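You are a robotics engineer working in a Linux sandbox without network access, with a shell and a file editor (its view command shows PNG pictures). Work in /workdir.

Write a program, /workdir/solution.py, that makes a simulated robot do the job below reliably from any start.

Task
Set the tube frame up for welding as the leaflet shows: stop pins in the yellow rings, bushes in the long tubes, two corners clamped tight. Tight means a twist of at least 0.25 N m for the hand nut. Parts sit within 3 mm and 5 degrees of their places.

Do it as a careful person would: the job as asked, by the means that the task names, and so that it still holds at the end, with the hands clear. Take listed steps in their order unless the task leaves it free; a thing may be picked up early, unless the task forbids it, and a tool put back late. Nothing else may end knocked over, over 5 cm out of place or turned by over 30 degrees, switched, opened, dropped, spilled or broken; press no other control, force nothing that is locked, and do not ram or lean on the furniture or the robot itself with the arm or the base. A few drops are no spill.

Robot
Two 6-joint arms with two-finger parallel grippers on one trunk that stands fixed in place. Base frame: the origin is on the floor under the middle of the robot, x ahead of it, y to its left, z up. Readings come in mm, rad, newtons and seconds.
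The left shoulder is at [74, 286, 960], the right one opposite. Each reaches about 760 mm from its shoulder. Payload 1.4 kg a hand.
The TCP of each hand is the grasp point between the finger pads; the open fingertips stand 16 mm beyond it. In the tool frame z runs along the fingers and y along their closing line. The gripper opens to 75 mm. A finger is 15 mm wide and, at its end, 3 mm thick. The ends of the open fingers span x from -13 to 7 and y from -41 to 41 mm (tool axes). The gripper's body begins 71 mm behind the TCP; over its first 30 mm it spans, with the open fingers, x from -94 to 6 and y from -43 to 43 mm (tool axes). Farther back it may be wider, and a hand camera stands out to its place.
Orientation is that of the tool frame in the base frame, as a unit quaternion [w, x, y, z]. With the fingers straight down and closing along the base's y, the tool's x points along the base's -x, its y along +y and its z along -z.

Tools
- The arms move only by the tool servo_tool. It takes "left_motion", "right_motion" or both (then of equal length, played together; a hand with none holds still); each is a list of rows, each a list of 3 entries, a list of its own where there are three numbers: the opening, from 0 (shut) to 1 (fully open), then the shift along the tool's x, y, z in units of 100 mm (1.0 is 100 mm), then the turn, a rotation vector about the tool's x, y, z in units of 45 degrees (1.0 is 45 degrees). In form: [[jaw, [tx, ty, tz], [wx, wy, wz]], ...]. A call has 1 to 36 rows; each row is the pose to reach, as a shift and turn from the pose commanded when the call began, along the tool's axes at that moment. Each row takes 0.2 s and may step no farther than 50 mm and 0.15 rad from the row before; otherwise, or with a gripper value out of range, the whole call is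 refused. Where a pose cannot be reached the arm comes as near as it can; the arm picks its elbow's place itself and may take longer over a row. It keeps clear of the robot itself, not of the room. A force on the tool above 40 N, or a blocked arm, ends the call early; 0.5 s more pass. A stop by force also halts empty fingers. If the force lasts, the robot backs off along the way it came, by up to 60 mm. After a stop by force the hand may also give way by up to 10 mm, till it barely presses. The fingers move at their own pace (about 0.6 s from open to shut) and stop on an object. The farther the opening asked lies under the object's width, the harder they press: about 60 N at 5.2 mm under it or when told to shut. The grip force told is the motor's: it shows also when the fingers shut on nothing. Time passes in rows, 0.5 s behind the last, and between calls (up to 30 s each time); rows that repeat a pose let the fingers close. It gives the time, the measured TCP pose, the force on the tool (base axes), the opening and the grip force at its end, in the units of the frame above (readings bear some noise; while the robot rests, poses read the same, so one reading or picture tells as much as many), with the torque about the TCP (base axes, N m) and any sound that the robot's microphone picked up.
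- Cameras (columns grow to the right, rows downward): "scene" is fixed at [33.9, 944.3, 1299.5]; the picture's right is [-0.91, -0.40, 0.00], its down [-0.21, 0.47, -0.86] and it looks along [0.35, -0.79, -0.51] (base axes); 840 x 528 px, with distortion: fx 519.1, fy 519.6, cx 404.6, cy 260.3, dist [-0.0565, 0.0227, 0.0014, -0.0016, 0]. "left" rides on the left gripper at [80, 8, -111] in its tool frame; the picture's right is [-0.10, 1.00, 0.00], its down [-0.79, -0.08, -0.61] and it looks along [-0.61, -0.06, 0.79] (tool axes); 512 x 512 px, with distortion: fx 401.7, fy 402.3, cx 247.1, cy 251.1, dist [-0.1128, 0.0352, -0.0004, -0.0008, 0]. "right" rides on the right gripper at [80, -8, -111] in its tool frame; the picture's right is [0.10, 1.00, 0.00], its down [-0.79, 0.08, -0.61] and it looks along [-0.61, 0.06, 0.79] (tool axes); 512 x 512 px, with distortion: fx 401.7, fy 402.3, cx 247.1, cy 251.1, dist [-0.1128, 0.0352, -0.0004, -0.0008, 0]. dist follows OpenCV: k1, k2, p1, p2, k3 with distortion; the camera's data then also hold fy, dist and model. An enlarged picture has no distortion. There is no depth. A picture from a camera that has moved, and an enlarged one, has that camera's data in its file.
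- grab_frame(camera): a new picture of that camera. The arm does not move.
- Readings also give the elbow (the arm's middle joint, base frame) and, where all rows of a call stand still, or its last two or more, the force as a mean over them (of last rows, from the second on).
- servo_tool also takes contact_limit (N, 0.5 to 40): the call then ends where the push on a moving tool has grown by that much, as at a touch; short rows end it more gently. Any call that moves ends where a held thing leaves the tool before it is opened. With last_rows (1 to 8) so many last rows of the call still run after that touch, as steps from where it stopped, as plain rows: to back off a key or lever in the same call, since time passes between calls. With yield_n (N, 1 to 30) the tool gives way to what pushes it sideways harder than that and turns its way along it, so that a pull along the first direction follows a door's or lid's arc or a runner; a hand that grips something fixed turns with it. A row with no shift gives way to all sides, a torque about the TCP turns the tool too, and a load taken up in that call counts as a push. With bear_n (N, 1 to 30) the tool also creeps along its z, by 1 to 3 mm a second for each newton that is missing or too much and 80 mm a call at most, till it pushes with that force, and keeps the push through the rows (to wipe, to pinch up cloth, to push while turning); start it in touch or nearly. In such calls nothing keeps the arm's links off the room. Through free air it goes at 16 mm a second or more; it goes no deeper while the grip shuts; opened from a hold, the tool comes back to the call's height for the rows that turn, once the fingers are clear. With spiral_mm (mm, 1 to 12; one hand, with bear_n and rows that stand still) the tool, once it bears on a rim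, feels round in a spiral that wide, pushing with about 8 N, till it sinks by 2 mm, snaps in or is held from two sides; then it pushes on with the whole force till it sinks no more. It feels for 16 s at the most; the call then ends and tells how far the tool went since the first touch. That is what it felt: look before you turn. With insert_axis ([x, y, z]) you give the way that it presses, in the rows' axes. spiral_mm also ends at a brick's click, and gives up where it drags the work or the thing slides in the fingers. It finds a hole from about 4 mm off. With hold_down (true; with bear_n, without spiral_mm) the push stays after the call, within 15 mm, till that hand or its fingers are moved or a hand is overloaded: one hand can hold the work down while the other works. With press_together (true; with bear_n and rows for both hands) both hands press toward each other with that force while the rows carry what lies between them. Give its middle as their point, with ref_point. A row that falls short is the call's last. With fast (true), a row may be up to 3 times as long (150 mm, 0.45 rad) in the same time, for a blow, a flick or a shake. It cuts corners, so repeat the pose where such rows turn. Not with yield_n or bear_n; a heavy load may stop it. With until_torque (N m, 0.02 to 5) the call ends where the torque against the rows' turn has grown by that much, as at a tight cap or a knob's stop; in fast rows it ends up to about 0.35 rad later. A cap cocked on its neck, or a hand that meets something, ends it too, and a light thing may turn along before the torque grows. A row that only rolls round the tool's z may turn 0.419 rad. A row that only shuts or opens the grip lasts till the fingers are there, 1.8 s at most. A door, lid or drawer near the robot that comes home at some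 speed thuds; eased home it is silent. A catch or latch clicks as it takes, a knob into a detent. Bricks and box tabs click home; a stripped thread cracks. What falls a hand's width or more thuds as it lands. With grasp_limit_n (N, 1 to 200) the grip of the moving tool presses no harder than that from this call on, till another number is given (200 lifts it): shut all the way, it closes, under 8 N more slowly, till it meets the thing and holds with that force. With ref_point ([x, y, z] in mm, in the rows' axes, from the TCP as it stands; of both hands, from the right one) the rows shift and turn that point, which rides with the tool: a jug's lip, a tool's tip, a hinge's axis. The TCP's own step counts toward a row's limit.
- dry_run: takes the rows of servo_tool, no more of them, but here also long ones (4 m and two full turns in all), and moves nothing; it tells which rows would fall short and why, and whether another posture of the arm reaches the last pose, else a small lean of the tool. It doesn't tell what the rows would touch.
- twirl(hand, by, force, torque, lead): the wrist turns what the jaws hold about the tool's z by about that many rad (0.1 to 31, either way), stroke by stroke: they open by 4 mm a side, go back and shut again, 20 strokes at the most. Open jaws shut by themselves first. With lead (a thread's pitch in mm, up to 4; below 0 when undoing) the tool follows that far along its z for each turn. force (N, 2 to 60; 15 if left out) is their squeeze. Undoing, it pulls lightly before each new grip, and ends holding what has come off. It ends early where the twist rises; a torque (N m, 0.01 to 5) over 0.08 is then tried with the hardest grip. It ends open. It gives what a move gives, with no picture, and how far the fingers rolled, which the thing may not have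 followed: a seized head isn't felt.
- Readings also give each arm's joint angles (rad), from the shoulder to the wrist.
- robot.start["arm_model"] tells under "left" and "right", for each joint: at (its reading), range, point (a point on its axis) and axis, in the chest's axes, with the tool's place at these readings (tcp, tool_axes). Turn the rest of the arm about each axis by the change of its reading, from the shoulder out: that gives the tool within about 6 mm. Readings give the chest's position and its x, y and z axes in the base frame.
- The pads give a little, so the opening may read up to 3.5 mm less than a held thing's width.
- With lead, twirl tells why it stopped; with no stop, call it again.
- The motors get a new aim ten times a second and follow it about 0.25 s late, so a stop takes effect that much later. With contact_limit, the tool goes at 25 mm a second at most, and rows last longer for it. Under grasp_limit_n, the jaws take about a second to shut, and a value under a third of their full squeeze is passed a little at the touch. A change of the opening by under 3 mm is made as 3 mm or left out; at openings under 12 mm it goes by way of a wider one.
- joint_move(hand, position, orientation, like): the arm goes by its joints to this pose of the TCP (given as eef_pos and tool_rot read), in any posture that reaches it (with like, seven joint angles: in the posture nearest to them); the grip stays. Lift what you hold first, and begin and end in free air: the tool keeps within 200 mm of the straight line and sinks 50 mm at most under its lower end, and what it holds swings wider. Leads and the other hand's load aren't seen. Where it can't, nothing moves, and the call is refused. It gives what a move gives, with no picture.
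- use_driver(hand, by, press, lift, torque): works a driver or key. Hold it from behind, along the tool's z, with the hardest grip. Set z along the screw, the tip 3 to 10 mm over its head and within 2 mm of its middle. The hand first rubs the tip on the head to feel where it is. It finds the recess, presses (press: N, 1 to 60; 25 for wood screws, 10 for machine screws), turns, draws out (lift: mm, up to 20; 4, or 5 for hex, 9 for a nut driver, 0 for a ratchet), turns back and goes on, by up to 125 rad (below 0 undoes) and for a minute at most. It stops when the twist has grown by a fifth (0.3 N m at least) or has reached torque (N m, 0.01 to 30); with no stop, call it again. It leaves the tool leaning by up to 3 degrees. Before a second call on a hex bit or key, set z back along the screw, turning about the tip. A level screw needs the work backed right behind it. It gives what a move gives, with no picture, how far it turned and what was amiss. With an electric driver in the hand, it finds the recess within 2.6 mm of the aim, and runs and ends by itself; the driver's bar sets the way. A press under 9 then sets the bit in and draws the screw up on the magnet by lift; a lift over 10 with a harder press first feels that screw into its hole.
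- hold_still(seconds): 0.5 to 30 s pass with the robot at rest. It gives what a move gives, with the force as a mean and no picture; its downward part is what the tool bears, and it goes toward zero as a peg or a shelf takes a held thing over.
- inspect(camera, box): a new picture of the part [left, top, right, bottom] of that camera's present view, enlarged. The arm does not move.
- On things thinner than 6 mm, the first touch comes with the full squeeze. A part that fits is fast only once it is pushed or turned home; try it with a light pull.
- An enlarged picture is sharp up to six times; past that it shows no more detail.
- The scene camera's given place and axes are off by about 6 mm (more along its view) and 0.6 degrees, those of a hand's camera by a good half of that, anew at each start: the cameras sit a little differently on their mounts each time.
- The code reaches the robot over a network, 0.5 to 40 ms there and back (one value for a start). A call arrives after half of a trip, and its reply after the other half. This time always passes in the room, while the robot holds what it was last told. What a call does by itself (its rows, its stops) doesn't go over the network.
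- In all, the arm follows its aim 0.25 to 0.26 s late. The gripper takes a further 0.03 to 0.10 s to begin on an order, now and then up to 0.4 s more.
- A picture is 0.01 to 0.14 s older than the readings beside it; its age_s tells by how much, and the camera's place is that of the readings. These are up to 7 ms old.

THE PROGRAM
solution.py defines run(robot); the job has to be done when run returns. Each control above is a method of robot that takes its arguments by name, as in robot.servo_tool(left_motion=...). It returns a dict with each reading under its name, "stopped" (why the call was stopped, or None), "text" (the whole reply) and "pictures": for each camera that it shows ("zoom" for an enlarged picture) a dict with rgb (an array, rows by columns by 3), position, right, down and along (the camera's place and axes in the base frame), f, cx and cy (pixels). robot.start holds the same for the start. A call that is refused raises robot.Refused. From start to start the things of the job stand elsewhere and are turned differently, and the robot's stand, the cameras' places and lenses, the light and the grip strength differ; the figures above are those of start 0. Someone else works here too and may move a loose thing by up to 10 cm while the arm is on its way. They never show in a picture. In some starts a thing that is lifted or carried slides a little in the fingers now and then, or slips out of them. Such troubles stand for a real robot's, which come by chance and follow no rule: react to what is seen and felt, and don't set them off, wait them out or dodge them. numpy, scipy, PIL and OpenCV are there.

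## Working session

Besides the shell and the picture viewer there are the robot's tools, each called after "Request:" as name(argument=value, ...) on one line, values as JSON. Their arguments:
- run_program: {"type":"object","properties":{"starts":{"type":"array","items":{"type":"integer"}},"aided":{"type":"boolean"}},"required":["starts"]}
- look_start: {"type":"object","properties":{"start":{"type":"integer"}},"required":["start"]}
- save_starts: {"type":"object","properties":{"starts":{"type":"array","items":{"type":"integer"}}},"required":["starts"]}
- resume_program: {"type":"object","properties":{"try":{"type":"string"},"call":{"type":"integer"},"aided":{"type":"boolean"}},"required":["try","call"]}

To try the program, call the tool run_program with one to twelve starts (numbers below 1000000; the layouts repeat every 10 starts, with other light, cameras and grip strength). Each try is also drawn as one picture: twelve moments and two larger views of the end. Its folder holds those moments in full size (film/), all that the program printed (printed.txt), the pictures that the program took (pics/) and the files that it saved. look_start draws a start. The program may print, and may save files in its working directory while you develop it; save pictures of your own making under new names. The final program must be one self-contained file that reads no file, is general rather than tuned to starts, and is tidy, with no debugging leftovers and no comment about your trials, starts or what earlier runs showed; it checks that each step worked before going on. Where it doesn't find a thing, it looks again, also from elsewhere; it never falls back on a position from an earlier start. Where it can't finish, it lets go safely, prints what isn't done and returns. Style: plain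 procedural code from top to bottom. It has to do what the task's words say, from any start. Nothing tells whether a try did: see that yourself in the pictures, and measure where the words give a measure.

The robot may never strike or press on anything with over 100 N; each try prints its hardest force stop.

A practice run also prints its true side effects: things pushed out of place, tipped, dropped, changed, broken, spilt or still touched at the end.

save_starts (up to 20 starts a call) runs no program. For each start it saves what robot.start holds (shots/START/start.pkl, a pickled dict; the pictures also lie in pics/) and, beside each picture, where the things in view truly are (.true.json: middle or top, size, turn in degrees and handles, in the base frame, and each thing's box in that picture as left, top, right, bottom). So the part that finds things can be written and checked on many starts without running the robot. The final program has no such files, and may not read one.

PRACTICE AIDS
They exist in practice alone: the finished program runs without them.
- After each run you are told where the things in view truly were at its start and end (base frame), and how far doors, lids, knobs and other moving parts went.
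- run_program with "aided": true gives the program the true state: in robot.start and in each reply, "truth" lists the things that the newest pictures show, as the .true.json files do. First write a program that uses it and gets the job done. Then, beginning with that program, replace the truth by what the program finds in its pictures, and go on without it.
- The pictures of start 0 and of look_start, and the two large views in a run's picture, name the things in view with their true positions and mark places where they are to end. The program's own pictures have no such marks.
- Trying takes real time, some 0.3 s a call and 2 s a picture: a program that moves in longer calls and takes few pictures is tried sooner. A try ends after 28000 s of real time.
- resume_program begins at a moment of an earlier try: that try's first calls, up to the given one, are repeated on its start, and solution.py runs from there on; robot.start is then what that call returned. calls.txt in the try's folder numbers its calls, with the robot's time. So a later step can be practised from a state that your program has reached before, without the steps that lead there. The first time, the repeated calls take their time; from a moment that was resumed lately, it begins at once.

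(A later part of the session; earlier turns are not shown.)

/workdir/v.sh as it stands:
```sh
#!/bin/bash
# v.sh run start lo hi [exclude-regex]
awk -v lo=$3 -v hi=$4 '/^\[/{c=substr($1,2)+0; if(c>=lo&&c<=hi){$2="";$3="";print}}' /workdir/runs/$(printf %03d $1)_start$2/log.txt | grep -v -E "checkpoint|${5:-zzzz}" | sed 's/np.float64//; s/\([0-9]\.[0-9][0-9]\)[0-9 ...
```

Request:
run_program(starts=[30,31,32,33,34,35,36,37,38,39], aided=true)

```text
start 30: the program ran to its end; ended at 2561 s after 1501 calls; force stops 0; side effects: none; picture: runs/025_start30/film.png
truly, at the start (base frame, mm): stop pin middle [313.0, -107.0, 760.0], turned 51.0 degrees; stop pin middle [700.0, -170.0, 760.0], turned -135.0 degrees; stop pin middle [505.0, -374.0, 760.0], turned 91.0 degrees; stop pin middle [496.0, -248.0, 760.0], turned -127.0 degrees; stop pin middle [686.0, -276.0, 760.0], turned -146.0 degrees; stop pin middle [398.0, -315.0, 760.0], turned 119.0 degrees; stop pin middle [555.0, -397.0, 752.0], turned -180.0 degrees; stop pin middle [667.0, -241.0, 752.0], turned 90.0 degrees; long tube middle [477.0, 293.0, 752.0], turned 0.0 degrees; long tube middle [587.0, 356.0, 752.0], turned 5.0 degrees; short tube middle [377.0, 566.0, 752.0], turned -14.0 degrees; short tube middle [575.0, 445.0, 752.0], turned -11.0 degrees; bronze bush middle [625.0, -454.0, 759.0], turned 106.0 degrees; clamp bar middle [490.0, -158.0, 747.0], turned -106.0 degrees; thick washer middle [740.0, -374.0, 744.0], turned -96.0 degrees; bronze bush middle [642.0, -334.0, 751.0], turned 84.0 degrees
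truly, at the end (base frame, mm): stop pin middle [380.0, 0.0, 775.0], turned -47.0 degrees; stop pin middle [580.0, 1.0, 775.0], turned -79.0 degrees; stop pin middle [530.0, -50.0, 775.0], turned -166.0 degrees; stop pin middle [430.0, 250.0, 775.0], turned 126.0 degrees; stop pin middle [380.0, 200.0, 775.0], turned -95.0 degrees; stop pin middle [430.0, -50.0, 775.0], turned 56.0 degrees; stop pin middle [580.0, 200.0, 775.0], turned -129.0 degrees; stop pin middle [530.0, 250.0, 775.0], turned 11.0 degrees; long tube middle [553.0, 113.0, 786.0], turned 92.0 degrees; long tube middle [405.0, 101.0, 786.0], turned -91.0 degrees; short tube middle [456.0, 123.0, 786.0], turned 91.0 degrees; short tube middle [484.0, -114.0, 779.0], turned -66.0 degrees; clamp bar middle [490.0, -158.0, 747.0], turned -106.0 degrees; thick washer middle [740.0, -374.0, 744.0], turned -96.0 degrees; bronze bush middle [642.0, -334.0, 751.0], turned 84.0 degrees; clamp bar middle [471.0, 332.0, 747.0], turned 156.0 degrees
                                                                                     ~~~~~^^^^^^^^^^^^^^^^^^^^^^^^^^
  File "solution.py", line 1289, in play
    reply = STATE['robot'].servo_tool(**{hand + '_motion': rows}, **limits)
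  File "solution.py", line 2340, in call
    if os.path.exists('/workdir/STOP') or os.path.exists('STOP') or time.time() - T0 > CAP[0] or LOG['calls'] > CAP[1]: raise KeyboardInterrupt('cap')
                                                                                                                        ^^^^^^^^^^^^^^^^^^^^^^^^^^^^^^
KeyboardInterrupt: cap

start 31: the program ran to its end; ended at 2653 s after 1342 calls; force stops 0; side effects: none; picture: runs/025_start31/film.png
truly, at the start (base frame, mm): stop pin middle [541.0, -132.0, 760.0], turned -175.0 degrees; stop pin middle [216.0, -325.0, 760.0], turned -23.0 degrees; stop pin middle [246.0, -605.0, 760.0], turned -60.0 degrees; stop pin middle [360.0, -517.0, 760.0], turned 117.0 degrees; stop pin middle [393.0, -661.0, 760.0], turned -72.0 degrees; stop pin middle [545.0, -694.0, 760.0], turned -104.0 degrees; stop pin middle [310.0, -542.0, 760.0], turned -137.0 degrees; stop pin middle [396.0, -530.0, 752.0], turned 111.0 degrees; long tube middle [414.0, 91.0, 752.0], turned 180.0 degrees; long tube middle [380.0, 19.0, 752.0], turned -5.0 degrees; short tube middle [440.0, 312.0, 752.0], turned -137.0 degrees; short tube middle [500.0, 167.0, 752.0], turned -21.0 degrees; bronze bush middle [597.0, -565.0, 759.0], turned -21.0 degrees; clamp bar middle [434.0, -753.0, 747.0], turned -110.0 degrees; thick washer middle [337.0, -719.0, 744.0], turned -161.0 degrees; bronze bush middle [301.0, -398.0, 759.0], turned -28.0 degrees
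truly, at the end (base frame, mm): stop pin middle [480.0, -100.0, 775.0], turned -179.0 degrees; stop pin middle [280.0, -100.0, 775.0], turned -56.0 degrees; stop pin middle [280.0, -300.0, 775.0], turned -51.0 degrees; stop pin middle [330.0, -350.0, 775.0], turned 117.0 degrees; stop pin middle [430.0, -350.0, 775.0], turned -169.0 degrees; stop pin middle [330.0, -50.0, 775.0], turned 98.0 degrees; long tube middle [310.0, -199.0, 786.0], turned -89.0 degrees; long tube middle [452.0, -200.0, 786.0], turned -90.0 degrees; short tube middle [394.0, -76.0, 802.0], turned 179.0 degrees; short tube middle [389.0, -308.0, 811.0], turned 166.0 degrees; bronze bush middle [597.0, -565.0, 759.0], turned -21.0 degrees; clamp bar middle [430.0, -300.0, 830.0], turned 31.0 degrees; thick washer middle [337.0, -719.0, 744.0], turned -161.0 degrees; bronze bush middle [288.0, -399.0, 759.0], turned -30.0 degrees; clamp bar middle [330.0, -99.0, 817.0], turned 45.0 degrees; thick washer middle [315.0, -432.0, 744.0], turned 71.0 degrees

start 32: the program ran to its end; ended at 2690 s after 1501 calls; force stops 0; side effects: none; picture: runs/025_start32/film.png
truly, at the start (base frame, mm): stop pin middle [509.0, -140.0, 760.0], turned 172.0 degrees; stop pin middle [340.0, -217.0, 760.0], turned 169.0 degrees; stop pin middle [490.0, -321.0, 760.0], turned -172.0 degrees; stop pin middle [441.0, -304.0, 760.0], turned 7.0 degrees; stop pin middle [481.0, -388.0, 760.0], turned 37.0 degrees; stop pin middle [700.0, -324.0, 760.0], turned 19.0 degrees; stop pin middle [782.0, -404.0, 752.0], turned -12.0 degrees; stop pin middle [464.0, -218.0, 760.0], turned 141.0 degrees; long tube middle [589.0, 331.0, 752.0], turned 179.0 degrees; long tube middle [506.0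, 276.0, 752.0], turned -5.0 degrees; short tube middle [658.0, 474.0, 752.0], turned -177.0 degrees; short tube middle [431.0, 433.0, 752.0], turned 34.0 degrees; bronze bush middle [537.0, -367.0, 759.0], turned 8.0 degrees; clamp bar middle [571.0, -502.0, 747.0], turned -80.0 degrees; thick washer middle [473.0, -446.0, 744.0], turned 20.0 degrees; bronze bush middle [520.0, -275.0, 759.0], turned -34.0 degrees
truly, at the end (base frame, mm): stop pin middle [580.0, 200.0, 775.0], turned -34.0 degrees; stop pin middle [580.0, -100.0, 775.0], turned -113.0 degrees; stop pin middle [430.0, 150.0, 775.0], turned 176.0 degrees; stop pin middle [630.0, -50.0, 775.0], turned 137.0 degrees; stop pin middle [480.0, 200.0, 775.0], turned 49.0 degrees; stop pin middle [350.0, -5.0, 752.0], turned -53.0 degrees; stop pin middle [480.0, -99.0, 775.0], turned -129.0 degrees; long tube middle [635.0, 199.0, 786.0], turned 148.0 degrees; long tube middle [365.0, 276.0, 752.0], turned -1.0 degrees; short tube middle [567.0, 147.0, 786.0], turned 165.0 degrees; short tube middle [584.0, 338.0, 752.0], turned -60.0 degrees; bronze bush middle [444.0, 79.0, 785.0], turned -110.0 degrees; clamp bar middle [589.0, -191.0, 777.0], turned -157.0 degrees; thick washer middle [473.0, -446.0, 744.0], turned 20.0 degrees; bronze bush middle [520.0, -275.0, 759.0], turned -34.0 degrees; clamp bar middle [374.0, -366.0, 747.0], turned -16.0 degrees
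                                                                                     ~~~~~^^^^^^^^^^^^^^^^^^^^^^^^^^
  File "solution.py", line 1289, in play
    reply = STATE['robot'].servo_tool(**{hand + '_motion': rows}, **limits)
  File "solution.py", line 2340, in call
    if os.path.exists('/workdir/STOP') or os.path.exists('STOP') or time.time() - T0 > CAP[0] or LOG['calls'] > CAP[1]: raise KeyboardInterrupt('cap')
                                                                                                                        ^^^^^^^^^^^^^^^^^^^^^^^^^^^^^^
KeyboardInterrupt: cap

start 33: the program ran to its end; ended at 2571 s after 1501 calls; force stops 0; side effects: ff bar0 is still touched; picture: runs/025_start33/film.png
truly, at the start (base frame, mm): stop pin middle [448.0, -357.0, 760.0], turned -162.0 degrees; stop pin middle [510.0, -303.0, 760.0], turned -128.0 degrees; stop pin middle [674.0, 5.0, 752.0], turned -41.0 degrees; stop pin middle [652.0, -94.0, 760.0], turned -24.0 degrees; stop pin middle [311.0, -222.0, 760.0], turned 37.0 degrees; stop pin middle [534.0, -395.0, 752.0], turned 87.0 degrees; stop pin middle [697.0, -362.0, 760.0], turned 70.0 degrees; stop pin middle [359.0, -209.0, 760.0], turned 72.0 degrees; long tube middle [459.0, 391.0, 752.0], turned -179.0 degrees; long tube middle [526.0, 315.0, 752.0], turned 2.0 degrees; short tube middle [551.0, 597.0, 752.0], turned -61.0 degrees; short tube middle [367.0, 445.0, 752.0], turned 0.0 degrees; bronze bush middle [754.0, -277.0, 759.0], turned 136.0 degrees; clamp bar middle [714.0, -190.0, 747.0], turned -99.0 degrees; thick washer middle [642.0, -39.0, 744.0], turned 34.0 degrees; bronze bush middle [697.0, -414.0, 759.0], turned 98.0 degrees
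truly, at the end (base frame, mm): stop pin middle [380.0, 200.0, 775.0], turned -12.0 degrees; stop pin middle [530.0, -50.0, 775.0], turned -117.0 degrees; stop pin middle [580.0, 200.0, 775.0], turned 168.0 degrees; stop pin middle [580.0, 0.0, 775.0], turned -40.0 degrees; stop pin middle [380.0, 0.0, 775.0], turned 86.0 degrees; stop pin middle [530.0, 250.0, 775.0], turned -107.0 degrees; stop pin middle [430.0, 250.0, 775.0], turned 125.0 degrees; stop pin middle [430.0, -50.0, 775.0], turned 61.0 degrees; long tube middle [405.0, 98.0, 786.0], turned 90.0 degrees; long tube middle [480.0, 540.0, 752.0], turned -60.0 degrees; short tube middle [482.0, 224.0, 786.0], turned -179.0 degrees; short tube middle [481.0, -26.0, 786.0], turned 0.0 degrees; clamp bar middle [530.0, 0.0, 806.0], turned -135.0 degrees; clamp bar middle [430.0, 200.0, 806.0], turned -135.0 degrees; thick washer middle [295.0, -206.0, 744.0], turned 61.0 degrees; hand nut middle [324.0, -83.0, 755.0], turned -62.0 degrees
                                                                                     ~~~~~^^^^^^^^^^^^^^^^^^^^^^^^^^
  File "solution.py", line 1289, in play
    reply = STATE['robot'].servo_tool(**{hand + '_motion': rows}, **limits)
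  File "solution.py", line 2340, in call
    if os.path.exists('/workdir/STOP') or os.path.exists('STOP') or time.time() - T0 > CAP[0] or LOG['calls'] > CAP[1]: raise KeyboardInterrupt('cap')
                                                                                                                        ^^^^^^^^^^^^^^^^^^^^^^^^^^^^^^
KeyboardInterrupt: cap

start 34: the program ran to its end; ended at 2554 s after 1501 calls; force stops 0; side effects: ff long1 on the floor; picture: runs/025_start34/film.png
truly, at the start (base frame, mm): stop pin middle [331.0, -110.0, 760.0], turned 149.0 degrees; stop pin middle [457.0, -152.0, 760.0], turned -166.0 degrees; stop pin middle [731.0, -215.0, 760.0], turned 78.0 degrees; stop pin middle [502.0, -226.0, 760.0], turned 99.0 degrees; stop pin middle [381.0, -185.0, 760.0], turned 133.0 degrees; stop pin middle [392.0, -317.0, 760.0], turned 66.0 degrees; stop pin middle [725.0, -298.0, 760.0], turned 126.0 degrees; stop pin middle [741.0, -395.0, 760.0], turned -59.0 degrees; long tube middle [522.0, 345.0, 752.0], turned -178.0 degrees; long tube middle [492.0, 292.0, 752.0], turned -3.0 degrees; short tube middle [617.0, 530.0, 752.0], turned 142.0 degrees; short tube middle [569.0, 428.0, 752.0], turned 177.0 degrees; bronze bush middle [501.0, -319.0, 759.0], turned -170.0 degrees; clamp bar middle [593.0, -466.0, 747.0], turned 178.0 degrees; thick washer middle [357.0, -303.0, 744.0], turned -52.0 degrees; bronze bush middle [475.0, -391.0, 759.0], turned 107.0 degrees
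truly, at the end (base frame, mm): stop pin middle [430.0, -50.0, 775.0], turned -144.0 degrees; stop pin middle [480.0, -100.0, 775.0], turned 114.0 degrees; stop pin middle [580.0, 200.0, 775.0], turned 88.0 degrees; stop pin middle [580.0, -100.0, 775.0], turned 139.0 degrees; stop pin middle [430.0, 150.0, 775.0], turned -175.0 degrees; stop pin middle [480.0, 200.0, 775.0], turned 2.0 degrees; stop pin middle [630.0, -50.0, 775.0], turned -164.0 degrees; stop pin middle [630.0, 150.0, 775.0], turned -70.0 degrees; long tube middle [457.0, 48.0, 786.0], turned -90.0 degrees; short tube middle [535.0, -73.0, 786.0], turned -179.0 degrees; short tube middle [533.0, 173.0, 786.0], turned 180.0 degrees; bronze bush middle [501.0, -319.0, 759.0], turned -170.0 degrees; clamp bar middle [632.0, -145.0, 750.0], turned 175.0 degrees; thick washer middle [357.0, -303.0, 744.0], turned -52.0 degrees; bronze bush middle [475.0, -391.0, 759.0], turned 107.0 degrees; clamp bar middle [581.0, -151.0, 780.0], turned -55.0 degrees
                                                                                     ~~~~~^^^^^^^^^^^^^^^^^^^^^^^^^^
  File "solution.py", line 1289, in play
    reply = STATE['robot'].servo_tool(**{hand + '_motion': rows}, **limits)
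  File "solution.py", line 2340, in call
    if os.path.exists('/workdir/STOP') or os.path.exists('STOP') or time.time() - T0 > CAP[0] or LOG['calls'] > CAP[1]: raise KeyboardInterrupt('cap')
                                                                                                                        ^^^^^^^^^^^^^^^^^^^^^^^^^^^^^^
KeyboardInterrupt: cap

start 35: the program ran to its end; ended at 2625 s after 1364 calls; force stops 0; side effects: none; picture: runs/025_start35/film.png
truly, at the start (base frame, mm): stop pin middle [449.0, -218.0, 760.0], turned -72.0 degrees; stop pin middle [333.0, -377.0, 760.0], turned -75.0 degrees; stop pin middle [345.0, -235.0, 760.0], turned -64.0 degrees; stop pin middle [633.0, -187.0, 760.0], turned 34.0 degrees; stop pin middle [499.0, -239.0, 771.0], turned -79.0 degrees; stop pin middle [493.0, -440.0, 760.0], turned 39.0 degrees; stop pin middle [446.0, -139.0, 760.0], turned 104.0 degrees; stop pin middle [281.0, -167.0, 760.0], turned 87.0 degrees; long tube middle [406.0, 398.0, 752.0], turned -178.0 degrees; long tube middle [405.0, 298.0, 752.0], turned -1.0 degrees; short tube middle [360.0, 624.0, 752.0], turned 68.0 degrees; short tube middle [325.0, 488.0, 752.0], turned 14.0 degrees; bronze bush middle [295.0, -293.0, 759.0], turned -103.0 degrees; clamp bar middle [270.0, -43.0, 747.0], turned 114.0 degrees; thick washer middle [408.0, -298.0, 744.0], turned -156.0 degrees; bronze bush middle [492.0, -101.0, 751.0], turned 151.0 degrees
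truly, at the end (base frame, mm): stop pin middle [480.0, -50.0, 775.0], turned -142.0 degrees; stop pin middle [380.0, 250.0, 775.0], turned -30.0 degrees; stop pin middle [330.0, 200.0, 775.0], turned -108.0 degrees; stop pin middle [530.0, 200.0, 775.0], turned -6.0 degrees; stop pin middle [530.0, 0.0, 775.0], turned 1.0 degrees; stop pin middle [480.0, 250.0, 775.0], turned -53.0 degrees; stop pin middle [380.0, -50.0, 775.0], turned 114.0 degrees; stop pin middle [330.0, 0.0, 775.0], turned -12.0 degrees; long tube middle [501.0, 98.0, 786.0], turned 92.0 degrees; long tube middle [357.0, 100.0, 786.0], turned -89.0 degrees; short tube middle [606.0, 116.0, 752.0], turned -86.0 degrees; short tube middle [447.0, 90.0, 803.0], turned -38.0 degrees; bronze bush middle [295.0, -293.0, 759.0], turned -103.0 degrees; clamp bar middle [380.0, 200.0, 804.0], turned -134.0 degrees; thick washer middle [408.0, -298.0, 744.0], turned -156.0 degrees; bronze bush middle [492.0, -101.0, 751.0], turned 151.0 degrees

start 36: the program ran to its end; ended at 2456 s after 1501 calls; force stops 0; side effects: none; picture: runs/025_start36/film.png
truly, at the start (base frame, mm): stop pin middle [638.0, 63.0, 760.0], turned -24.0 degrees; stop pin middle [554.0, -98.0, 760.0], turned 65.0 degrees; stop pin middle [392.0, -213.0, 760.0], turned -82.0 degrees; stop pin middle [385.0, -296.0, 760.0], turned 139.0 degrees; stop pin middle [415.0, -132.0, 760.0], turned 97.0 degrees; stop pin middle [451.0, -288.0, 760.0], turned 95.0 degrees; stop pin middle [650.0, -195.0, 760.0], turned 143.0 degrees; stop pin middle [658.0, -419.0, 760.0], turned -109.0 degrees; long tube middle [519.0, 406.0, 752.0], turned 175.0 degrees; long tube middle [524.0, 317.0, 752.0], turned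 2.0 degrees; short tube middle [524.0, 623.0, 752.0], turned 81.0 degrees; short tube middle [455.0, 478.0, 752.0], turned -5.0 degrees; bronze bush middle [540.0, -435.0, 759.0], turned 66.0 degrees; clamp bar middle [322.0, -9.0, 747.0], turned -88.0 degrees; thick washer middle [420.0, -375.0, 744.0], turned 135.0 degrees; bronze bush middle [296.0, -100.0, 759.0], turned -104.0 degrees
truly, at the end (base frame, mm): stop pin middle [580.0, 0.0, 775.0], turned -4.0 degrees; stop pin middle [380.0, 200.0, 775.0], turned 34.0 degrees; stop pin middle [380.0, 0.0, 775.0], turned 156.0 degrees; stop pin middle [580.0, 201.0, 775.0], turned 126.0 degrees; stop pin middle [430.0, -50.0, 775.0], turned 16.0 degrees; stop pin middle [530.0, -50.0, 775.0], turned 15.0 degrees; stop pin middle [430.0, 250.0, 775.0], turned 173.0 degrees; stop pin middle [530.0, 250.0, 775.0], turned 55.0 degrees; long tube middle [553.0, 99.0, 786.0], turned 90.0 degrees; long tube middle [411.0, 99.0, 786.0], turned 91.0 degrees; short tube middle [569.0, 560.0, 752.0], turned 72.0 degrees; short tube middle [528.0, 122.0, 786.0], turned -90.0 degrees; bronze bush middle [540.0, -435.0, 759.0], turned 66.0 degrees; thick washer middle [420.0, -375.0, 744.0], turned 135.0 degrees; bronze bush middle [296.0, -100.0, 759.0], turned -104.0 degrees; clamp bar middle [430.0, 200.0, 805.0], turned -134.0 degrees
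                                                                                     ~~~~~^^^^^^^^^^^^^^^^^^^^^^^^^^
  File "solution.py", line 1289, in play
    reply = STATE['robot'].servo_tool(**{hand + '_motion': rows}, **limits)
  File "solution.py", line 2340, in call
    if os.path.exists('/workdir/STOP') or os.path.exists('STOP') or time.time() - T0 > CAP[0] or LOG['calls'] > CAP[1]: raise KeyboardInterrupt('cap')
                                                                                                                        ^^^^^^^^^^^^^^^^^^^^^^^^^^^^^^
KeyboardInterrupt: cap

start 37: the program ran to its end; ended at 2276 s after 1271 calls; force stops 0; side effects: none; picture: runs/025_start37/film.png
truly, at the start (base frame, mm): stop pin middle [247.0, -394.0, 760.0], turned -19.0 degrees; stop pin middle [356.0, -661.0, 760.0], turned -71.0 degrees; stop pin middle [534.0, -337.0, 760.0], turned 28.0 degrees; stop pin middle [514.0, -714.0, 760.0], turned -91.0 degrees; stop pin middle [562.0, -536.0, 760.0], turned 0.0 degrees; stop pin middle [292.0, -533.0, 760.0], turned 142.0 degrees; stop pin middle [459.0, -719.0, 760.0], turned -111.0 degrees; stop pin middle [291.0, -603.0, 760.0], turned 104.0 degrees; long tube middle [404.0, 310.0, 752.0], turned 176.0 degrees; long tube middle [401.0, 30.0, 752.0], turned 8.0 degrees; short tube middle [394.0, 229.0, 752.0], turned -172.0 degrees; short tube middle [522.0, 139.0, 752.0], turned -156.0 degrees; bronze bush middle [586.0, -475.0, 759.0], turned -78.0 degrees; clamp bar middle [397.0, -446.0, 747.0], turned 79.0 degrees; thick washer middle [651.0, -578.0, 744.0], turned -103.0 degrees; bronze bush middle [256.0, -474.0, 759.0], turned -100.0 degrees
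truly, at the end (base frame, mm): stop pin middle [330.0, -350.0, 775.0], turned -79.0 degrees; stop pin middle [280.0, -100.0, 775.0], turned 78.0 degrees; stop pin middle [480.0, -300.0, 775.0], turned -4.0 degrees; stop pin middle [330.0, -50.0, 775.0], turned -147.0 degrees; stop pin middle [480.0, -100.0, 775.0], turned 34.0 degrees; stop pin middle [430.0, -350.0, 775.0], turned 91.0 degrees; stop pin middle [430.0, -50.0, 775.0], turned -56.0 degrees; stop pin middle [280.0, -300.0, 775.0], turned 85.0 degrees; long tube middle [307.0, -203.0, 786.0], turned -89.0 degrees; long tube middle [452.0, -202.0, 786.0], turned 89.0 degrees; short tube middle [406.0, -103.0, 803.0], turned 160.0 degrees; short tube middle [402.0, 42.0, 752.0], turned -179.0 degrees; bronze bush middle [562.0, -466.0, 751.0], turned -102.0 degrees; clamp bar middle [430.0, -300.0, 805.0], turned -135.0 degrees; thick washer middle [651.0, -578.0, 744.0], turned -103.0 degrees; bronze bush middle [254.0, -476.0, 759.0], turned -99.0 degrees

start 38: the program ran to its end; ended at 2640 s after 1331 calls; force stops 0; side effects: none; picture: runs/025_start38/film.png
truly, at the start (base frame, mm): stop pin middle [372.0, -256.0, 760.0], turned -11.0 degrees; stop pin middle [425.0, -102.0, 760.0], turned -160.0 degrees; stop pin middle [314.0, -175.0, 760.0], turned -16.0 degrees; stop pin middle [447.0, -381.0, 760.0], turned -17.0 degrees; stop pin middle [403.0, -302.0, 760.0], turned -80.0 degrees; stop pin middle [301.0, -340.0, 760.0], turned -153.0 degrees; stop pin middle [514.0, -281.0, 760.0], turned -29.0 degrees; stop pin middle [697.0, -244.0, 760.0], turned -164.0 degrees; long tube middle [599.0, 395.0, 752.0], turned -179.0 degrees; long tube middle [400.0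, 322.0, 752.0], turned 172.0 degrees; short tube middle [547.0, 581.0, 752.0], turned -53.0 degrees; short tube middle [373.0, 471.0, 752.0], turned 0.0 degrees; bronze bush middle [753.0, -397.0, 759.0], turned -97.0 degrees; clamp bar middle [473.0, -197.0, 747.0], turned -87.0 degrees; thick washer middle [318.0, -385.0, 744.0], turned 25.0 degrees; bronze bush middle [428.0, -217.0, 759.0], turned 9.0 degrees
truly, at the end (base frame, mm): stop pin middle [380.0, 0.0, 775.0], turned -11.0 degrees; stop pin middle [580.0, 200.0, 775.0], turned 157.0 degrees; stop pin middle [580.0, 0.0, 775.0], turned 54.0 degrees; stop pin middle [380.0, 200.0, 775.0], turned 70.0 degrees; stop pin middle [430.0, 251.0, 775.0], turned -81.0 degrees; stop pin middle [530.0, -50.0, 775.0], turned -34.0 degrees; stop pin middle [530.0, 250.0, 775.0], turned -169.0 degrees; long tube middle [553.0, 100.0, 786.0], turned 90.0 degrees; long tube middle [406.0, 99.0, 786.0], turned -89.0 degrees; short tube middle [494.0, 321.0, 775.0], turned -103.0 degrees; short tube middle [489.0, 70.0, 799.0], turned -46.0 degrees; clamp bar middle [529.0, 0.0, 830.0], turned 45.0 degrees; thick washer middle [318.0, -385.0, 744.0], turned 25.0 degrees; bronze bush middle [428.0, -217.0, 759.0], turned 9.0 degrees; clamp bar middle [430.0, 200.0, 804.0], turned 45.0 degrees; hand nut middle [317.0, -51.0, 755.0], turned 15.0 degrees

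start 39: the program ran to its end; ended at 2738 s after 1501 calls; force stops 0; side effects: none; picture: runs/025_start39/film.png
truly, at the start (base frame, mm): stop pin middle [520.0, -458.0, 760.0], turned 2.0 degrees; stop pin middle [496.0, -189.0, 760.0], turned 128.0 degrees; stop pin middle [489.0, -412.0, 760.0], turned 50.0 degrees; stop pin middle [472.0, -352.0, 760.0], turned 117.0 degrees; stop pin middle [342.0, -142.0, 760.0], turned -132.0 degrees; stop pin middle [595.0, -461.0, 760.0], turned -125.0 degrees; stop pin middle [615.0, -142.0, 760.0], turned 91.0 degrees; stop pin middle [536.0, -375.0, 752.0], turned 90.0 degrees; long tube middle [532.0, 359.0, 752.0], turned -5.0 degrees; long tube middle [544.0, 271.0, 752.0], turned -7.0 degrees; short tube middle [571.0, 510.0, 752.0], turned -76.0 degrees; short tube middle [398.0, 521.0, 752.0], turned 90.0 degrees; bronze bush middle [680.0, -78.0, 759.0], turned 126.0 degrees; clamp bar middle [756.0, -348.0, 747.0], turned 6.0 degrees; thick washer middle [371.0, -277.0, 744.0], turned -162.0 degrees; bronze bush middle [612.0, -511.0, 759.0], turned -166.0 degrees
truly, at the end (base frame, mm): stop pin middle [480.0, 201.0, 775.0], turned -38.0 degrees; stop pin middle [430.0, 150.0, 775.0], turned -149.0 degrees; stop pin middle [430.0, -50.0, 775.0], turned -60.0 degrees; stop pin middle [630.0, -50.0, 775.0], turned -55.0 degrees; stop pin middle [630.0, 150.0, 775.0], turned 14.0 degrees; stop pin middle [580.0, 201.0, 775.0], turned -141.0 degrees; long tube middle [421.0, 255.0, 752.0], turned 27.0 degrees; long tube middle [454.0, 54.0, 786.0], turned -90.0 degrees; short tube middle [532.0, 176.0, 786.0], turned 180.0 degrees; short tube middle [529.0, -70.0, 786.0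], turned 3.0 degrees; bronze bush middle [679.0, -52.0, 751.0], turned 165.0 degrees; clamp bar middle [744.0, -45.0, 747.0], turned 168.0 degrees; thick washer middle [371.0, -277.0, 744.0], turned -162.0 degrees; bronze bush middle [612.0, -511.0, 759.0], turned -166.0 degrees; clamp bar middle [480.0, 150.0, 806.0], turned -133.0 degrees; thick washer middle [419.0, -389.0, 744.0], turned 138.0 degrees
ne 1585, in look_over
    views.append(look(hand))
                 ~~~~^^^^^^
  File "solution.py", line 1531, in look
    view = snap(hand)
  File "solution.py", line 2360, in snap
    reply = STATE['robot'].grab_frame(camera=hand)
  File "solution.py", line 2340, in call
    if os.path.exists('/workdir/STOP') or os.path.exists('STOP') or time.time() - T0 > CAP[0] or LOG['calls'] > CAP[1]: raise KeyboardInterrupt('cap')
                                                                                                                        ^^^^^^^^^^^^^^^^^^^^^^^^^^^^^^
KeyboardInterrupt: cap
```

```bash
cd /workdir; for s in 30 31 32 33 34; do echo "== $s"; ./v.sh 25 $s 0 2000 zzz 200 | grep -E "DROPPED|AUDIT|FALLBACK|MISHAP|SEARCH|ROUGH|DRAG " | grep -v purpose | grep -v "MOVE pin" | sed -E 's/np.float[0-9]*//g; s/array//g; s/MISHAP a (long tube|short tube|bar) /! /' | cut -c1-150 | awk '{k=$0; sub(/^\[[0-9]+ /,"",k); if(k!=p) print; p=k}' | head -42; done
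```

```text
== 30
[126 MISHAP a pin is not where it should be
[414 DROPPED long tube [ -7.78 90.02 118.14] 0.0
[424 AUDIT long tube BAD [ 10.21 199.05 -18. ] 0.0 0 [740.0, 765.0] ((1.00), ([ -2.55, 193.14, -21.5 ]), (8.42e-05))
[431 FALLBACK 0.41 [ 1.72 193.27 -2.41] [ 1. -0. 0.02] [-0. -0.99 0.12]
[431 AUDIT long tube BAD [ 38.21 157.05 16. ] -85.0 0 [774.0, 799.0] ((0.40), ([ 1.72, 193.27, -2.41]), (83.32))
[437 FALLBACK 1.05 [ 25.19 150.82 12.43] [-0.09 1. -0. ] [-0.01 -0. 1. ]
[446 DROPPED long tube [-25.31 23.32 109.44] 0.0
[456 AUDIT long tube BAD [ 10.21 199.05 -18. ] 0.0 0 [740.0, 765.0] ((1.00), ([ -2.55, 193.14, -21.5 ]), (8.42e-05))
[466 FALLBACK 0.66 [ 11.35 194.44 -6.55] [-1. 0.01 0.01] [-0.01 -0.93 0.36]
[466 AUDIT long tube BAD [ 15.21 103.05 16. ] -84.0 0 [774.0, 799.0] ((0.65), ([ 11.35, 194.44, -6.55]), (68.74))
[473 FALLBACK 1.05 [ 2.49 96.85 12.26] [-0.1 0.99 -0. ] [-0.03 -0. 1. ]
[481 DROPPED long tube [-43.44 27.48 114.22] 0.0
[490 AUDIT long tube BAD [ 10.21 199.05 -18. ] 0.0 0 [740.0, 765.0] ((1.00), ([ -2.55, 193.14, -21.5 ]), (8.42e-05))
[497 FALLBACK 0.62 [ 11.26 191.82 -0.35] [-1. 0.02 0.04] [-0.02 -1. 0.04]
[497 AUDIT long tube BAD [ 3.21 86.05 16. ] -85.0 0 [774.0, 799.0] ((0.61), ([ 11.26, 191.82, -0.35]), (87.95))
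[504 FALLBACK 1.02 [-10.21 79.77 12.28] [-0.09 1. -0. ] [-0.01 -0. 1. ]
[515 DROPPED long tube [-67.22 6.98 109.88] 0.0
[525 AUDIT long tube BAD [ 10.21 199.05 -18. ] 0.0 0 [740.0, 765.0] ((1.00), ([ -2.55, 193.14, -21.5 ]), (8.42e-05))
[531 FALLBACK 0.75 [ -3.68 194. -4.69] [ 1. -0.01 -0.01] [ 0.01 0.98 -0.18]
[531 AUDIT long tube BAD [-50.79 25.05 16. ] -83.0 0 [774.0, 799.0] ((0.75), ([ -3.68, 194. , -4.69]), (100.60))
[539 FALLBACK 1.04 [-63.32 19.06 12.54] [-0.12 0.99 -0. ] [-0.02 -0. 1. ]
[567 DRAG long tube [ -2.55 193.14 -21.5 ] [0. 0. 1.] left 1.9 0.5 4.44 [ 0. 45. 0.] [10. 20. 15.]
[626 DROPPED short tube [ 11.24 -100.06 113.09] 0.0
[639 AUDIT short tube BAD [-89.79 472.05 -18. ] -14.0 0 [740.0, 765.0] ((0.89), ([-103. , 465.64, -21.5 ]), (3.50e-05))
[646 FALLBACK 0.67 [-101.16 457.4 -9.71] [ 0.95 -0.29 0.06] [0.29 0.96 0.01]
[646 AUDIT short tube BAD [ 41.21 -23.95 34. ] 7.0 14 [771.0, 838.0] ((0.66), ([-101.16, 457.4 , -9.71]), (89.31))
[652 FALLBACK 1.02 [ 28.41 -30.51 30.27] [-0.96 -0.12 -0.24] [-0.24 0. 0.97]
[663 DROPPED short tube [ 3.9 -132.85 65.85] 0.0
[698 AUDIT short tube BAD [-89.79 472.05 -18. ] -14.0 0 [740.0, 765.0] ((0.89), ([-103. , 465.64, -21.5 ]), (3.50e-05))
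[706 FALLBACK 0.53 [-100.34 458.39 0.24] [ 0.97 -0.25 0. ] [0.22 0.87 0.45]
[706 AUDIT short tube BAD [ 17.21 -120.95 30. ] -4.0 42 [778.0, 823.0] ((0.52), ([-100.34, 458.39, 0.24]), (63.39))
[715 FALLBACK 0.91 [ 3.37 -126.74 26.42] [-1. 0.07 -0.06] [-0. 0.66 0.75]
[719 ! is not where it should be
[739 MISHAP the fingers did not close on a short tube
[765 DROPPED short tube [ 26.71 -68.58 110.05] 0.0
[793 AUDIT short tube BAD [45.21 19.05 36. ] -23.0 13 [774.0, 837.0] None
[801 FALLBACK 1.01 [31.91 12.55 31.4 ] [-0.9 0.38 -0.21] [-0.23 -0. 0.97]
[801 AUDIT short tube BAD [ 17.21 -120.95 30. ] -4.0 42 [778.0, 823.0] ((1.00), ([31.91, 12.55, 31.4 ]), (13.13))
[813 FALLBACK 0.75 [ 10.95 -127.44 27.01] [-1. 0.07 -0.06] [-0.09 -0.74 0.67]
[824 MISHAP the fingers did not close on a short tube
[842 ! is not where it should be
[868 DROPPED short tube [ -14.75 -117.17 116.64] 0.0
== 31
[173 MISHAP the right arm stopped: stopped in row 6 (right hand): the held thing left the tool; the commanded pose is now the measured one
[292 MISHAP the right arm stopped: stopped in row 5 (right hand): the held thing left the tool; the commanded pose is now the measured one
[362 DROPPED long tube [-73.63 -2.44 100.57] 0.0
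[373 AUDIT long tube BAD [ 35.5 303.78 -18. ] 180.0 0 [740.0, 765.0] ((1.01), ([ 33.84, 290.08, -21.5 ]), (4.43e-05))
[383 FALLBACK 0.55 [ 35.16 306.29 -3.62] [-1. 0. -0.] [-0. 0.09 1. ]
[383 AUDIT long tube BAD [-68.5 28.78 16. ] -88.0 90 [774.0, 799.0] ((1.01), ([ 33.84, 290.08, -21.5 ]), (4.43e-05))
[391 FALLBACK 1.04 [-70.15 16.08 12.62] [ 0.03 -1. 0. ] [1. 0.03 0. ]
[391 MOVE long tube [-70.15 16.08 12.62] [-125. -425.] right 8.5 [0/0>-54/-55 gaps [8, 5]] ROUGH 25
[426 DROPPED long tube [ -29.16 -152.09 93.76] 0.0
[447 AUDIT long tube BAD [ 35.5 303.78 -18. ] 180.0 0 [740.0, 765.0] ((1.01), ([ 33.84, 290.08, -21.5 ]), (4.43e-05))
[454 FALLBACK 0.94 [ 45.82 290.95 -22.75] [ 1. -0.01 0. ] [0.01 1. 0.01]
[454 AUDIT long tube BAD [ -40.5 -211.22 8. ] 126.0 162 [735.0, 822.0] ((1.01), ([ 33.84, 290.08, -21.5 ]), (4.43e-05))
[461 FALLBACK 1.01 [ -42.15 -223.81 5.61] [-0.58 0.79 0.21] [ 0.29 -0.05 0.96]
[471 DROPPED long tube [68.09 1.19 95.56] 0.0
[482 AUDIT long tube BAD [ 35.5 303.78 -18. ] 180.0 0 [740.0, 765.0] ((1.01), ([ 33.84, 290.08, -21.5 ]), (4.43e-05))
[490 FALLBACK 0.54 [ 36.32 290.03 3.58] [ 1. -0.01 0. ] [0.01 1. 0.05]
[490 AUDIT long tube BAD [65.5 15.78 16. ] -86.0 180 [774.0, 799.0] ((0.53), ([ 36.32, 290.03, 3.58]), (87.07))
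[499 FALLBACK 1.05 [63.72 2.97 12.43] [ 0.07 -1. 0. ] [-0. 0. 1.]
[552 DROPPED short tube [ -3.9 122.58 106.23] 0.0
[587 AUDIT short tube BAD [ 20.5 155.78 38. ] -170.0 0 [796.0, 821.0] ((0.96), ([119.02, 366.64, -21.5 ]), (2.41e-06))
[593 FALLBACK 0.49 [ 16.73 172.35 25.75] [-0.99 -0.17 0.02] [0. 0.09 1. ]
[593 AUDIT short tube BAD [121.5 379.78 -18. ] -21.0 0 [740.0, 765.0] ((0.96), ([119.02, 366.64, -21.5 ]), (2.41e-06))
[602 FALLBACK 0.67 [115.77 364.8 -11.49] [ 0.94 -0.33 -0.13] [ 0.33 0.94 -0.04]
[602 MOVE short tube [115.77 364.8 -11.49] [ 75. 325.] left 10.1 [4/3>55/55 gaps [8, 5]] ROUGH 25
[604 ! is not where it should be
[661 DROPPED short tube [ -6.69 216.26 74.38] 0.0
[694 AUDIT short tube BAD [ 20.5 156.78 38. ] -170.0 0 [796.0, 821.0] ((0.88), ([ 45.69, 314.72, -21.5 ]), (5.83e-05))
[700 FALLBACK 0.88 [ 29.41 132.35 29.89] [-0.97 -0.17 -0.19] [ 0.22 -0.94 -0.26]
[700 AUDIT short tube BAD [ 47.5 327.78 -18. ] -42.0 0 [740.0, 765.0] ((0.88), ([ 45.69, 314.72, -21.5 ]), (5.83e-05))
[708 FALLBACK 0.52 [ 40.49 312.49 -10.41] [-0.74 0.67 -0.01] [-0.66 -0.73 0.17]
[708 MOVE short tube [ 40.49 312.49 -10.41] [-75. 275.] left 11.0 [2/2>-54/-55 gaps [8, 5]] ROUGH 25
[710 ! is not where it should be
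[739 MISHAP the right arm stopped: stopped in row 8 (right hand): the held thing left the tool; the commanded pose is now the measured one
[777 DROPPED short tube [ -0.45 153.82 107.98] 0.0
[798 AUDIT short tube BAD [ 19.5 142.78 31. ] -170.0 17 [769.0, 834.0] ((0.80), ([ 0.93, 271.51, -21.5 ]), (3.01e-05))
[806 FALLBACK 1.05 [ 19.1 129.53 26.67] [0.96 0.17 0.21] [-0.16 -0.23 0.96]
[806 AUDIT short tube BAD [ 2.5 283.78 -18. ] 174.0 180 [740.0, 765.0] ((0.80), ([ 0.93, 271.51, -21.5 ]), (3.01e-05))
[813 FALLBACK 0.4 [ -0.25 264.5 3.55] [-1. 0.09 -0.01] [0.09 0.95 0.29]
[813 MOVE short tube [ -0.25 264.5 3.55] [25. 25.] right 8.6 [16/16>-54/55 gaps [8, 5]] ROUGH 25
[818 ! is not where it should be
[865 DROPPED short tube [ -3.88 -128.2 68.95] 0.0
[887 AUDIT short tube BAD [ 3.5 -105.22 41. ] 176.0 180 [799.0, 824.0] None
== 32
[155 MISHAP a pin is not where it was left
[287 DRAG pin [ 250.84 -454.14 -22. ] [-0.19 -0.98 -0. ] right 11.79 8.54 8 [-77.94 -45. 0. ] [340. 65. 75.]
[306 DRAG pin [ 201.08 -488.55 -22. ] [-0.11 -0.99 -0. ] right 6.84 5.95 8 [-24.62 4.34 0. ] [350. 50. -90.]
[342 MISHAP a pin is not where it was left
[376 MISHAP a pin is not where it should be
[588 MISHAP a pin is not where it was left
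[638 DROPPED long tube [-53.13 99.65 108.65] 0.0
[647 AUDIT long tube BAD [ 44.06 292.93 -18. ] 179.0 0 [740.0, 765.0] ((1.00), ([ 58.25, 280.14, -21.5 ]), (4.43e-06))
[654 FALLBACK 0.62 [ 53.87 284.5 -10.36] [ 1. -0.04 -0.07] [0.07 0.02 1. ]
[654 AUDIT long tube BAD [ -4.94 157.93 16. ] -62.0 180 [774.0, 799.0] ((0.62), ([ 53.87, 284.5 , -10.36]), (4.24))
[662 FALLBACK 1.03 [ 9.56 145.16 11.6 ] [ 0.48 -0.88 0. ] [-0.01 -0. 1. ]
[670 DROPPED long tube [ 76.98 21.33 121.58] 0.0
[681 AUDIT long tube BAD [ 44.06 292.93 -18. ] 179.0 0 [740.0, 765.0] ((1.00), ([ 58.25, 280.14, -21.5 ]), (4.43e-06))
[689 FALLBACK 0.96 [ 46.42 280.72 -21.48] [ 1. -0.02 0.03] [ 0.02 1. -0.04]
[689 AUDIT long tube BAD [20.06 69.93 16. ] -66.0 180 [774.0, 799.0] ((0.95), ([ 46.42, 280.72, -21.48]), (92.01))
[697 FALLBACK 1.04 [35.32 57.82 12.15] [ 0.4 -0.91 0. ] [-0. -0. 1.]
[707 DROPPED long tube [ 71.59 13.58 127.31] 0.0
[718 AUDIT long tube BAD [ 44.06 292.93 -18. ] 179.0 0 [740.0, 765.0] ((1.00), ([ 58.25, 280.14, -21.5 ]), (4.43e-06))
[725 FALLBACK 0.4 [ 37.64 284.57 -0.77] [ 1. -0.02 0. ] [0. 0.32 0.95]
[725 AUDIT long tube BAD [54.06 65.93 16. ] -61.0 90 [774.0, 799.0] ((1.00), ([ 58.25, 280.14, -21.5 ]), (4.43e-06))
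[732 FALLBACK 1.02 [69.32 54.52 12.57] [ 0.48 -0.88 0. ] [0.88 0.48 0. ]
[732 MOVE long tube [69.32 54.52 12.57] [-175. -175.] left 10.1 [30/0>60/55 gaps [8, 5]] ROUGH 25
[763 ! is not where it was left
[789 DROPPED long tube [102.65 88.17 99.99] 0.0
[800 AUDIT long tube BAD [ 89.06 160.93 16. ] 151.0 0 [774.0, 799.0] ((0.99), ([104.48, 148.7 , 12.5 ]), (7.27e-05))
[806 FALLBACK 0.98 [104.33 148.06 12.75] [ 0.87 -0.49 0. ] [0. 0. 1.]
[806 AUDIT long tube BAD [-170.94 -156.07 -18. ] -61.0 90 [740.0, 765.0] ((1.03), ([-155.26, -167.06, -21.5 ]), (89.99))
[813 FALLBACK 0.62 [-169.86 -157.56 -6.75] [ 0.49 -0.87 0. ] [0.81 0.46 0.36]
[813 MOVE long tube [-169.86 -157.56 -6.75] [-175. 125.] right 8.8 [23/-20>55/-55 gaps [8, 5]] ROUGH 25
[815 ! is not where it should be
[836 MOVE long tube [-155.26 -167.06 -21.5 ] [-175. 125.] right 8.8 [9/0>55/-55 gaps [8, 5]] ROUGH 25
[862 ! is not where it was left
[892 DRAG long tube [-146.33 126.17 -21.5 ] [ 1. -0. -0.] left 3.96 3.86 14 [-23.49 -8.55 0. ] [ 50. 10. 120.]
[917 MOVE long tube [-167.4 119.06 -21.5 ] [-175. 225.] left 8.6 [0/0>-54/-55 gaps [8, 5]] ROUGH 25
[975 ! did not come down at its place
[1120 ! is not where it should be
[1137 DROPPED short tube [69.82 54.04 96.83] 0.0
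[1147 AUDIT short tube BAD [113.06 435.93 -18. ] -177.0 0 [740.0, 765.0] ((0.88), ([125.98, 424.63, -21.5 ]), (4.93e-05))
[1153 FALLBACK 0.72 [117.93 423.92 -22.42] [ 1. 0.06 -0.01] [ 0.06 -1. -0.04]
[1153 AUDIT short tube BAD [46.06 91.93 16. ] -1.0 90 [774.0, 799.0] ((0.72), ([117.93, 423.92, -22.42]), (92.44))
[1159 FALLBACK 0.97 [61.68 79.97 12.36] [ 1. -0.02 -0. ] [0.02 1. 0. ]
[1159 MOVE short tube [61.68 79.97 12.36] [-25. 25.] left 9.2 [19/0>57/54 gaps [8, 5]] ROUGH 25
== 33
[268 DRAG pin [194.61 -95.19 -22. ] [ 0.67 0.74 -0. ] left 10.76 8.4 8 [-20.84 118.18 0. ] [310. 50. 60.]
[304 MISHAP a pin is not where it was left
[358 DROPPED long tube [ 0.67 94.31 111.7 ] 0.0
[367 AUDIT long tube BAD [-28.29 275.01 -18. ] -179.0 0 [740.0, 765.0] ((0.97), ([-21.04, 290.7 , -21.5 ]), (2.89e-05))
[374 FALLBACK 0.52 [-35.66 300.47 0.08] [-1. 0.01 -0. ] [-0.01 -1. 0.05]
[374 AUDIT long tube BAD [ 20.71 118.01 16. ] -62.0 90 [774.0, 799.0] ((0.97), ([-21.04, 290.7 , -21.5 ]), (2.89e-05))
[382 FALLBACK 1.04 [ 28.46 133.85 12.3 ] [ 0.47 -0.88 0. ] [-0.88 -0.47 -0.01]
[382 MOVE long tube [ 28.46 133.85 12.3 ] [-25. 475.] left 11.8 [35/6>61/-54 gaps [5, 5]] ROUGH 25
[409 ! is not where it was left
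[431 DROPPED long tube [ 85.37 117.72 94.36] 0.0
[442 AUDIT long tube BAD [135.71 200.01 -18. ] 129.0 90 [740.0, 765.0] ((0.96), ([142.46, 216.35, -21.5 ]), (89.99))
[450 FALLBACK 0.87 [147.85 210.18 -22.28] [-0.63 0.77 0.01] [ 0. -0.01 1. ]
[450 AUDIT long tube BAD [ 1.71 474.01 -18. ] 119.0 90 [740.0, 765.0] ((1.02), ([ 9.62, 490.03, -21.5 ]), (89.99))
[457 FALLBACK 1.03 [ 9.95 489.48 -23.6 ] [-0.48 0.88 0. ] [0.88 0.48 0.02]
[457 SEARCH long tube [([ 9.62, 490.03, -21.5 ]), ([ 9.95, 489.48, -23.6 ])]
[483 MOVE long tube [142.8 216.18 -21.5 ] [-25. 425.] left 9.9 [29/0>60/55 gaps [8, 5]] ROUGH 25
[487 ! is not where it should be
[497 MOVE long tube [ 10.94 489.33 -21.5 ] [-75. 475.] left 10.1 [-9/0>-55/55 gaps [8, 5]] ROUGH 25
[536 DROPPED long tube [-16.78 134.83 109.01] 0.0
[560 AUDIT long tube BAD [135.71 200.01 -18. ] 129.0 90 [740.0, 765.0] ((0.92), ([142.94, 215.96, -21.5 ]), (89.99))
[567 FALLBACK 0.48 [138.93 202.81 7.07] [ 0.63 -0.77 0.01] [ 0.74 0.6 -0.29]
[567 AUDIT long tube BAD [ -0.29 192.01 9. ] 107.0 86 [734.0, 824.0] ((0.47), ([138.93, 202.81, 7.07]), (106.76))
[573 FALLBACK 1.05 [ 7.37 208.28 4.97] [-0.29 0.93 -0.23] [ 0.96 0.28 -0.06]
[573 MOVE long tube [ 7.37 208.28 4.97] [-25. 425.] left 8.5 [-4/3>55/-55 gaps [8, 5]] ROUGH 25
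[607 MISHAP the fingers did not get down beside a long tube
[628 DROPPED long tube [ 8.3 192.39 96.56] 0.0
[638 AUDIT long tube BAD [135.71 200.01 -18. ] 129.0 90 [740.0, 765.0] ((0.92), ([142.94, 215.96, -21.5 ]), (89.99))
[647 FALLBACK 0.5 [133.07 216.32 -5.61] [ 0.62 -0.78 0.03] [-0.76 -0.6 0.23]
[647 AUDIT long tube BAD [ 26.71 306.01 -18. ] 82.0 90 [740.0, 765.0] ((0.49), ([133.07, 216.32, -5.61]), (76.68))
[654 FALLBACK 1.02 [ 34.39 322.37 -21.53] [ 0.14 0.99 -0. ] [ 0.99 -0.14 0.04]
[654 MOVE long tube [142.94 215.96 -21.5 ] [-125. 475.] left 9.8 [35/0>61/55 gaps [8, 5]] ROUGH 25
[719 MOVE long tube [ 34.39 322.37 -21.53] [ 25. 325.] left 8.9 [2/2>-54/55 gaps [8, 5]] ROUGH 25
[748 ! is not where it was left
[762 MOVE long tube [ 53.58 334.86 -21.5 ] [ 25. 375.] left 8.9 [0/0>-54/-55 gaps [8, 5]] ROUGH 25
[791 ! is not where it was left
[800 MOVE long tube [ 45.48 380.39 -21.5 ] [-25. 425.] left 9.2 [0/0>-54/-55 gaps [8, 5]] ROUGH 25
[829 ! is not where it was left
[844 ! is not where it should be
[863 DROPPED short tube [ -15.88 -129.23 104.91] 0.0
[876 AUDIT short tube BAD [ 64.71 481.01 -18. ] -62.0 0 [740.0, 765.0] ((0.90), ([ 72.4 , 495.69, -21.5 ]), (0.00))
[884 FALLBACK 0.56 [ 68.49 486.88 0.29] [-0.49 0.87 0.06] [-0.1 -0.12 0.99]
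[884 AUDIT short tube BAD [ 13.71 -57.99 16. ] 33.0 180 [774.0, 799.0] ((0.56), ([ 68.49, 486.88, 0.29]), (8.86))
== 34
[158 MISHAP a pin is not where it should be
[309 DROPPED long tube [-52.22 68.84 107.47] 0.0
[322 AUDIT long tube BAD [-17.66 303.25 -18. ] -178.0 0 [740.0, 765.0] ((0.95), ([ -9.66, 294.79, -21.5 ]), (1.98e-05))
[329 FALLBACK 0.49 [-19.04 294.56 2.88] [1. 0.04 0. ] [-0.04 1. 0.05]
[329 AUDIT long tube BAD [ -6.66 150.25 16. ] -56.0 180 [774.0, 799.0] ((0.49), ([-19.04, 294.56, 2.88]), (87.07))
[337 FALLBACK 1.04 [ 2.84 142.34 12.92] [ 0.56 -0.83 -0. ] [-0.01 -0.01 1. ]
[345 DROPPED long tube [-51.2 67.85 110.79] 0.0
[357 AUDIT long tube BAD [-17.66 303.25 -18. ] -178.0 0 [740.0, 765.0] ((0.95), ([ -9.66, 294.79, -21.5 ]), (1.98e-05))
[363 FALLBACK 0.74 [-19.32 291.94 -8.14] [-1. -0.05 0.06] [-0.06 0.99 -0.14]
[363 AUDIT long tube BAD [-66.66 24.25 16. ] 6.0 90 [774.0, 799.0] ((0.73), ([-19.32, 291.94, -8.14]), (98.12))
[370 FALLBACK 1.03 [-81.84 12.91 13.04] [-0.99 -0.11 0. ] [-0.11 0.99 0.01]
[370 MOVE long tube [-81.84 12.91 13.04] [-175. 25.] left 8.4 [0/0>-54/55 gaps [8, 5]] ROUGH 25
[372 ! is not where it should be
[381 MOVE long tube [-56.73 15.67 12.5 ] [-175. 325.] left 8.6 [10/0>55/-55 gaps [8, 5]] ROUGH 25
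[420 DROPPED long tube [-78.66 209.08 82.6 ] 0.0
[431 AUDIT long tube BAD [-17.66 303.25 -18. ] -178.0 0 [740.0, 765.0] ((0.95), ([ -9.66, 294.79, -21.5 ]), (1.98e-05))
[437 FALLBACK 0.53 [ -7.47 293.33 0.92] [1. 0.04 0. ] [-0.04 1. 0.08]
[437 AUDIT long tube BAD [-95.66 235.25 -18. ] -7.0 0 [740.0, 765.0] ((0.95), ([ -9.66, 294.79, -21.5 ]), (1.98e-05))
[445 FALLBACK 0.99 [-85.88 226.57 -21.11] [-0.99 0.12 -0. ] [0. 0.01 1. ]
[454 DROPPED long tube [-58.3 67.22 110.46] 0.0
[465 AUDIT long tube BAD [-18.66 313.25 -18. ] 176.0 0 [740.0, 765.0] ((0.95), ([ -9.66, 294.79, -21.5 ]), (1.98e-05))
[472 FALLBACK 0.67 [-18.24 314.47 0.57] [-1. 0.07 0. ] [-0.07 -0.98 0.2 ]
[472 AUDIT long tube BAD [-86.66 187.25 16. ] -86.0 90 [765.0, 808.0] ((0.95), ([ -9.66, 294.79, -21.5 ]), (1.98e-05))
[479 FALLBACK 1.04 [-76.58 179.37 12.57] [ 0.08 -0.99 0.07] [1. 0.08 0.02]
[481 ! is not where it should be
[531 ! did not come down at its place
[583 MOVE long tube [-76.58 179.37 12.57] [-125. 225.] left 10.8 [-3/0>-54/-55 gaps [8, 5]] ROUGH 25
[585 ! is not where it should be
[607 SEARCH long tube []
[780 DROPPED short tube [ 22.1 138.53 102.88] 0.0
[791 AUDIT short tube BAD [ 77.34 488.25 -18. ] 142.0 0 [740.0, 765.0] ((0.98), ([ 87.4 , 479.78, -21.5 ]), (5.84e-05))
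[798 FALLBACK 0.67 [ 85.65 477.99 -17.71] [-0.79 0.61 0. ] [ 0.59 0.76 -0.28]
[798 AUDIT short tube BAD [ 12.34 211.25 -18. ] 174.0 0 [740.0, 765.0] ((0.66), ([ 85.65, 477.99, -17.71]), (105.97))
[805 FALLBACK 1.03 [ 22.2 201.86 -21.03] [ 0.99 -0.11 0. ] [0. 0.01 1. ]
[817 DROPPED short tube [ -9.57 122.91 69.03] 0.0
[826 AUDIT short tube BAD [ 77.34 488.25 -18. ] 142.0 0 [740.0, 765.0] ((0.98), ([ 87.4 , 479.78, -21.5 ]), (5.84e-05))
[833 FALLBACK 0.55 [ 69.07 490.76 -11.29] [-0.81 0.58 0.08] [0.58 0.77 0.28]
[833 AUDIT short tube BAD [ -3.66 124.25 16. ] 175.0 0 [774.0, 799.0] ((0.98), ([ 87.4 , 479.78, -21.5 ]), (5.84e-05))
[841 FALLBACK 0.48 [ 1.61 116.33 30.05] [ 0.97 -0.08 -0.25] [ 0.24 -0.06 0.97]
[851 DROPPED short tube [ 14.08 123.98 108.1 ] 0.0
[862 AUDIT short tube BAD [ 77.34 488.25 -18. ] 142.0 0 [740.0, 765.0] ((0.98), ([ 87.4 , 479.78, -21.5 ]), (5.84e-05))
[869 FALLBACK 0.68 [ 83.7 471.95 -24.42] [ 0.79 -0.61 0. ] [0.28 0.36 0.89]
```

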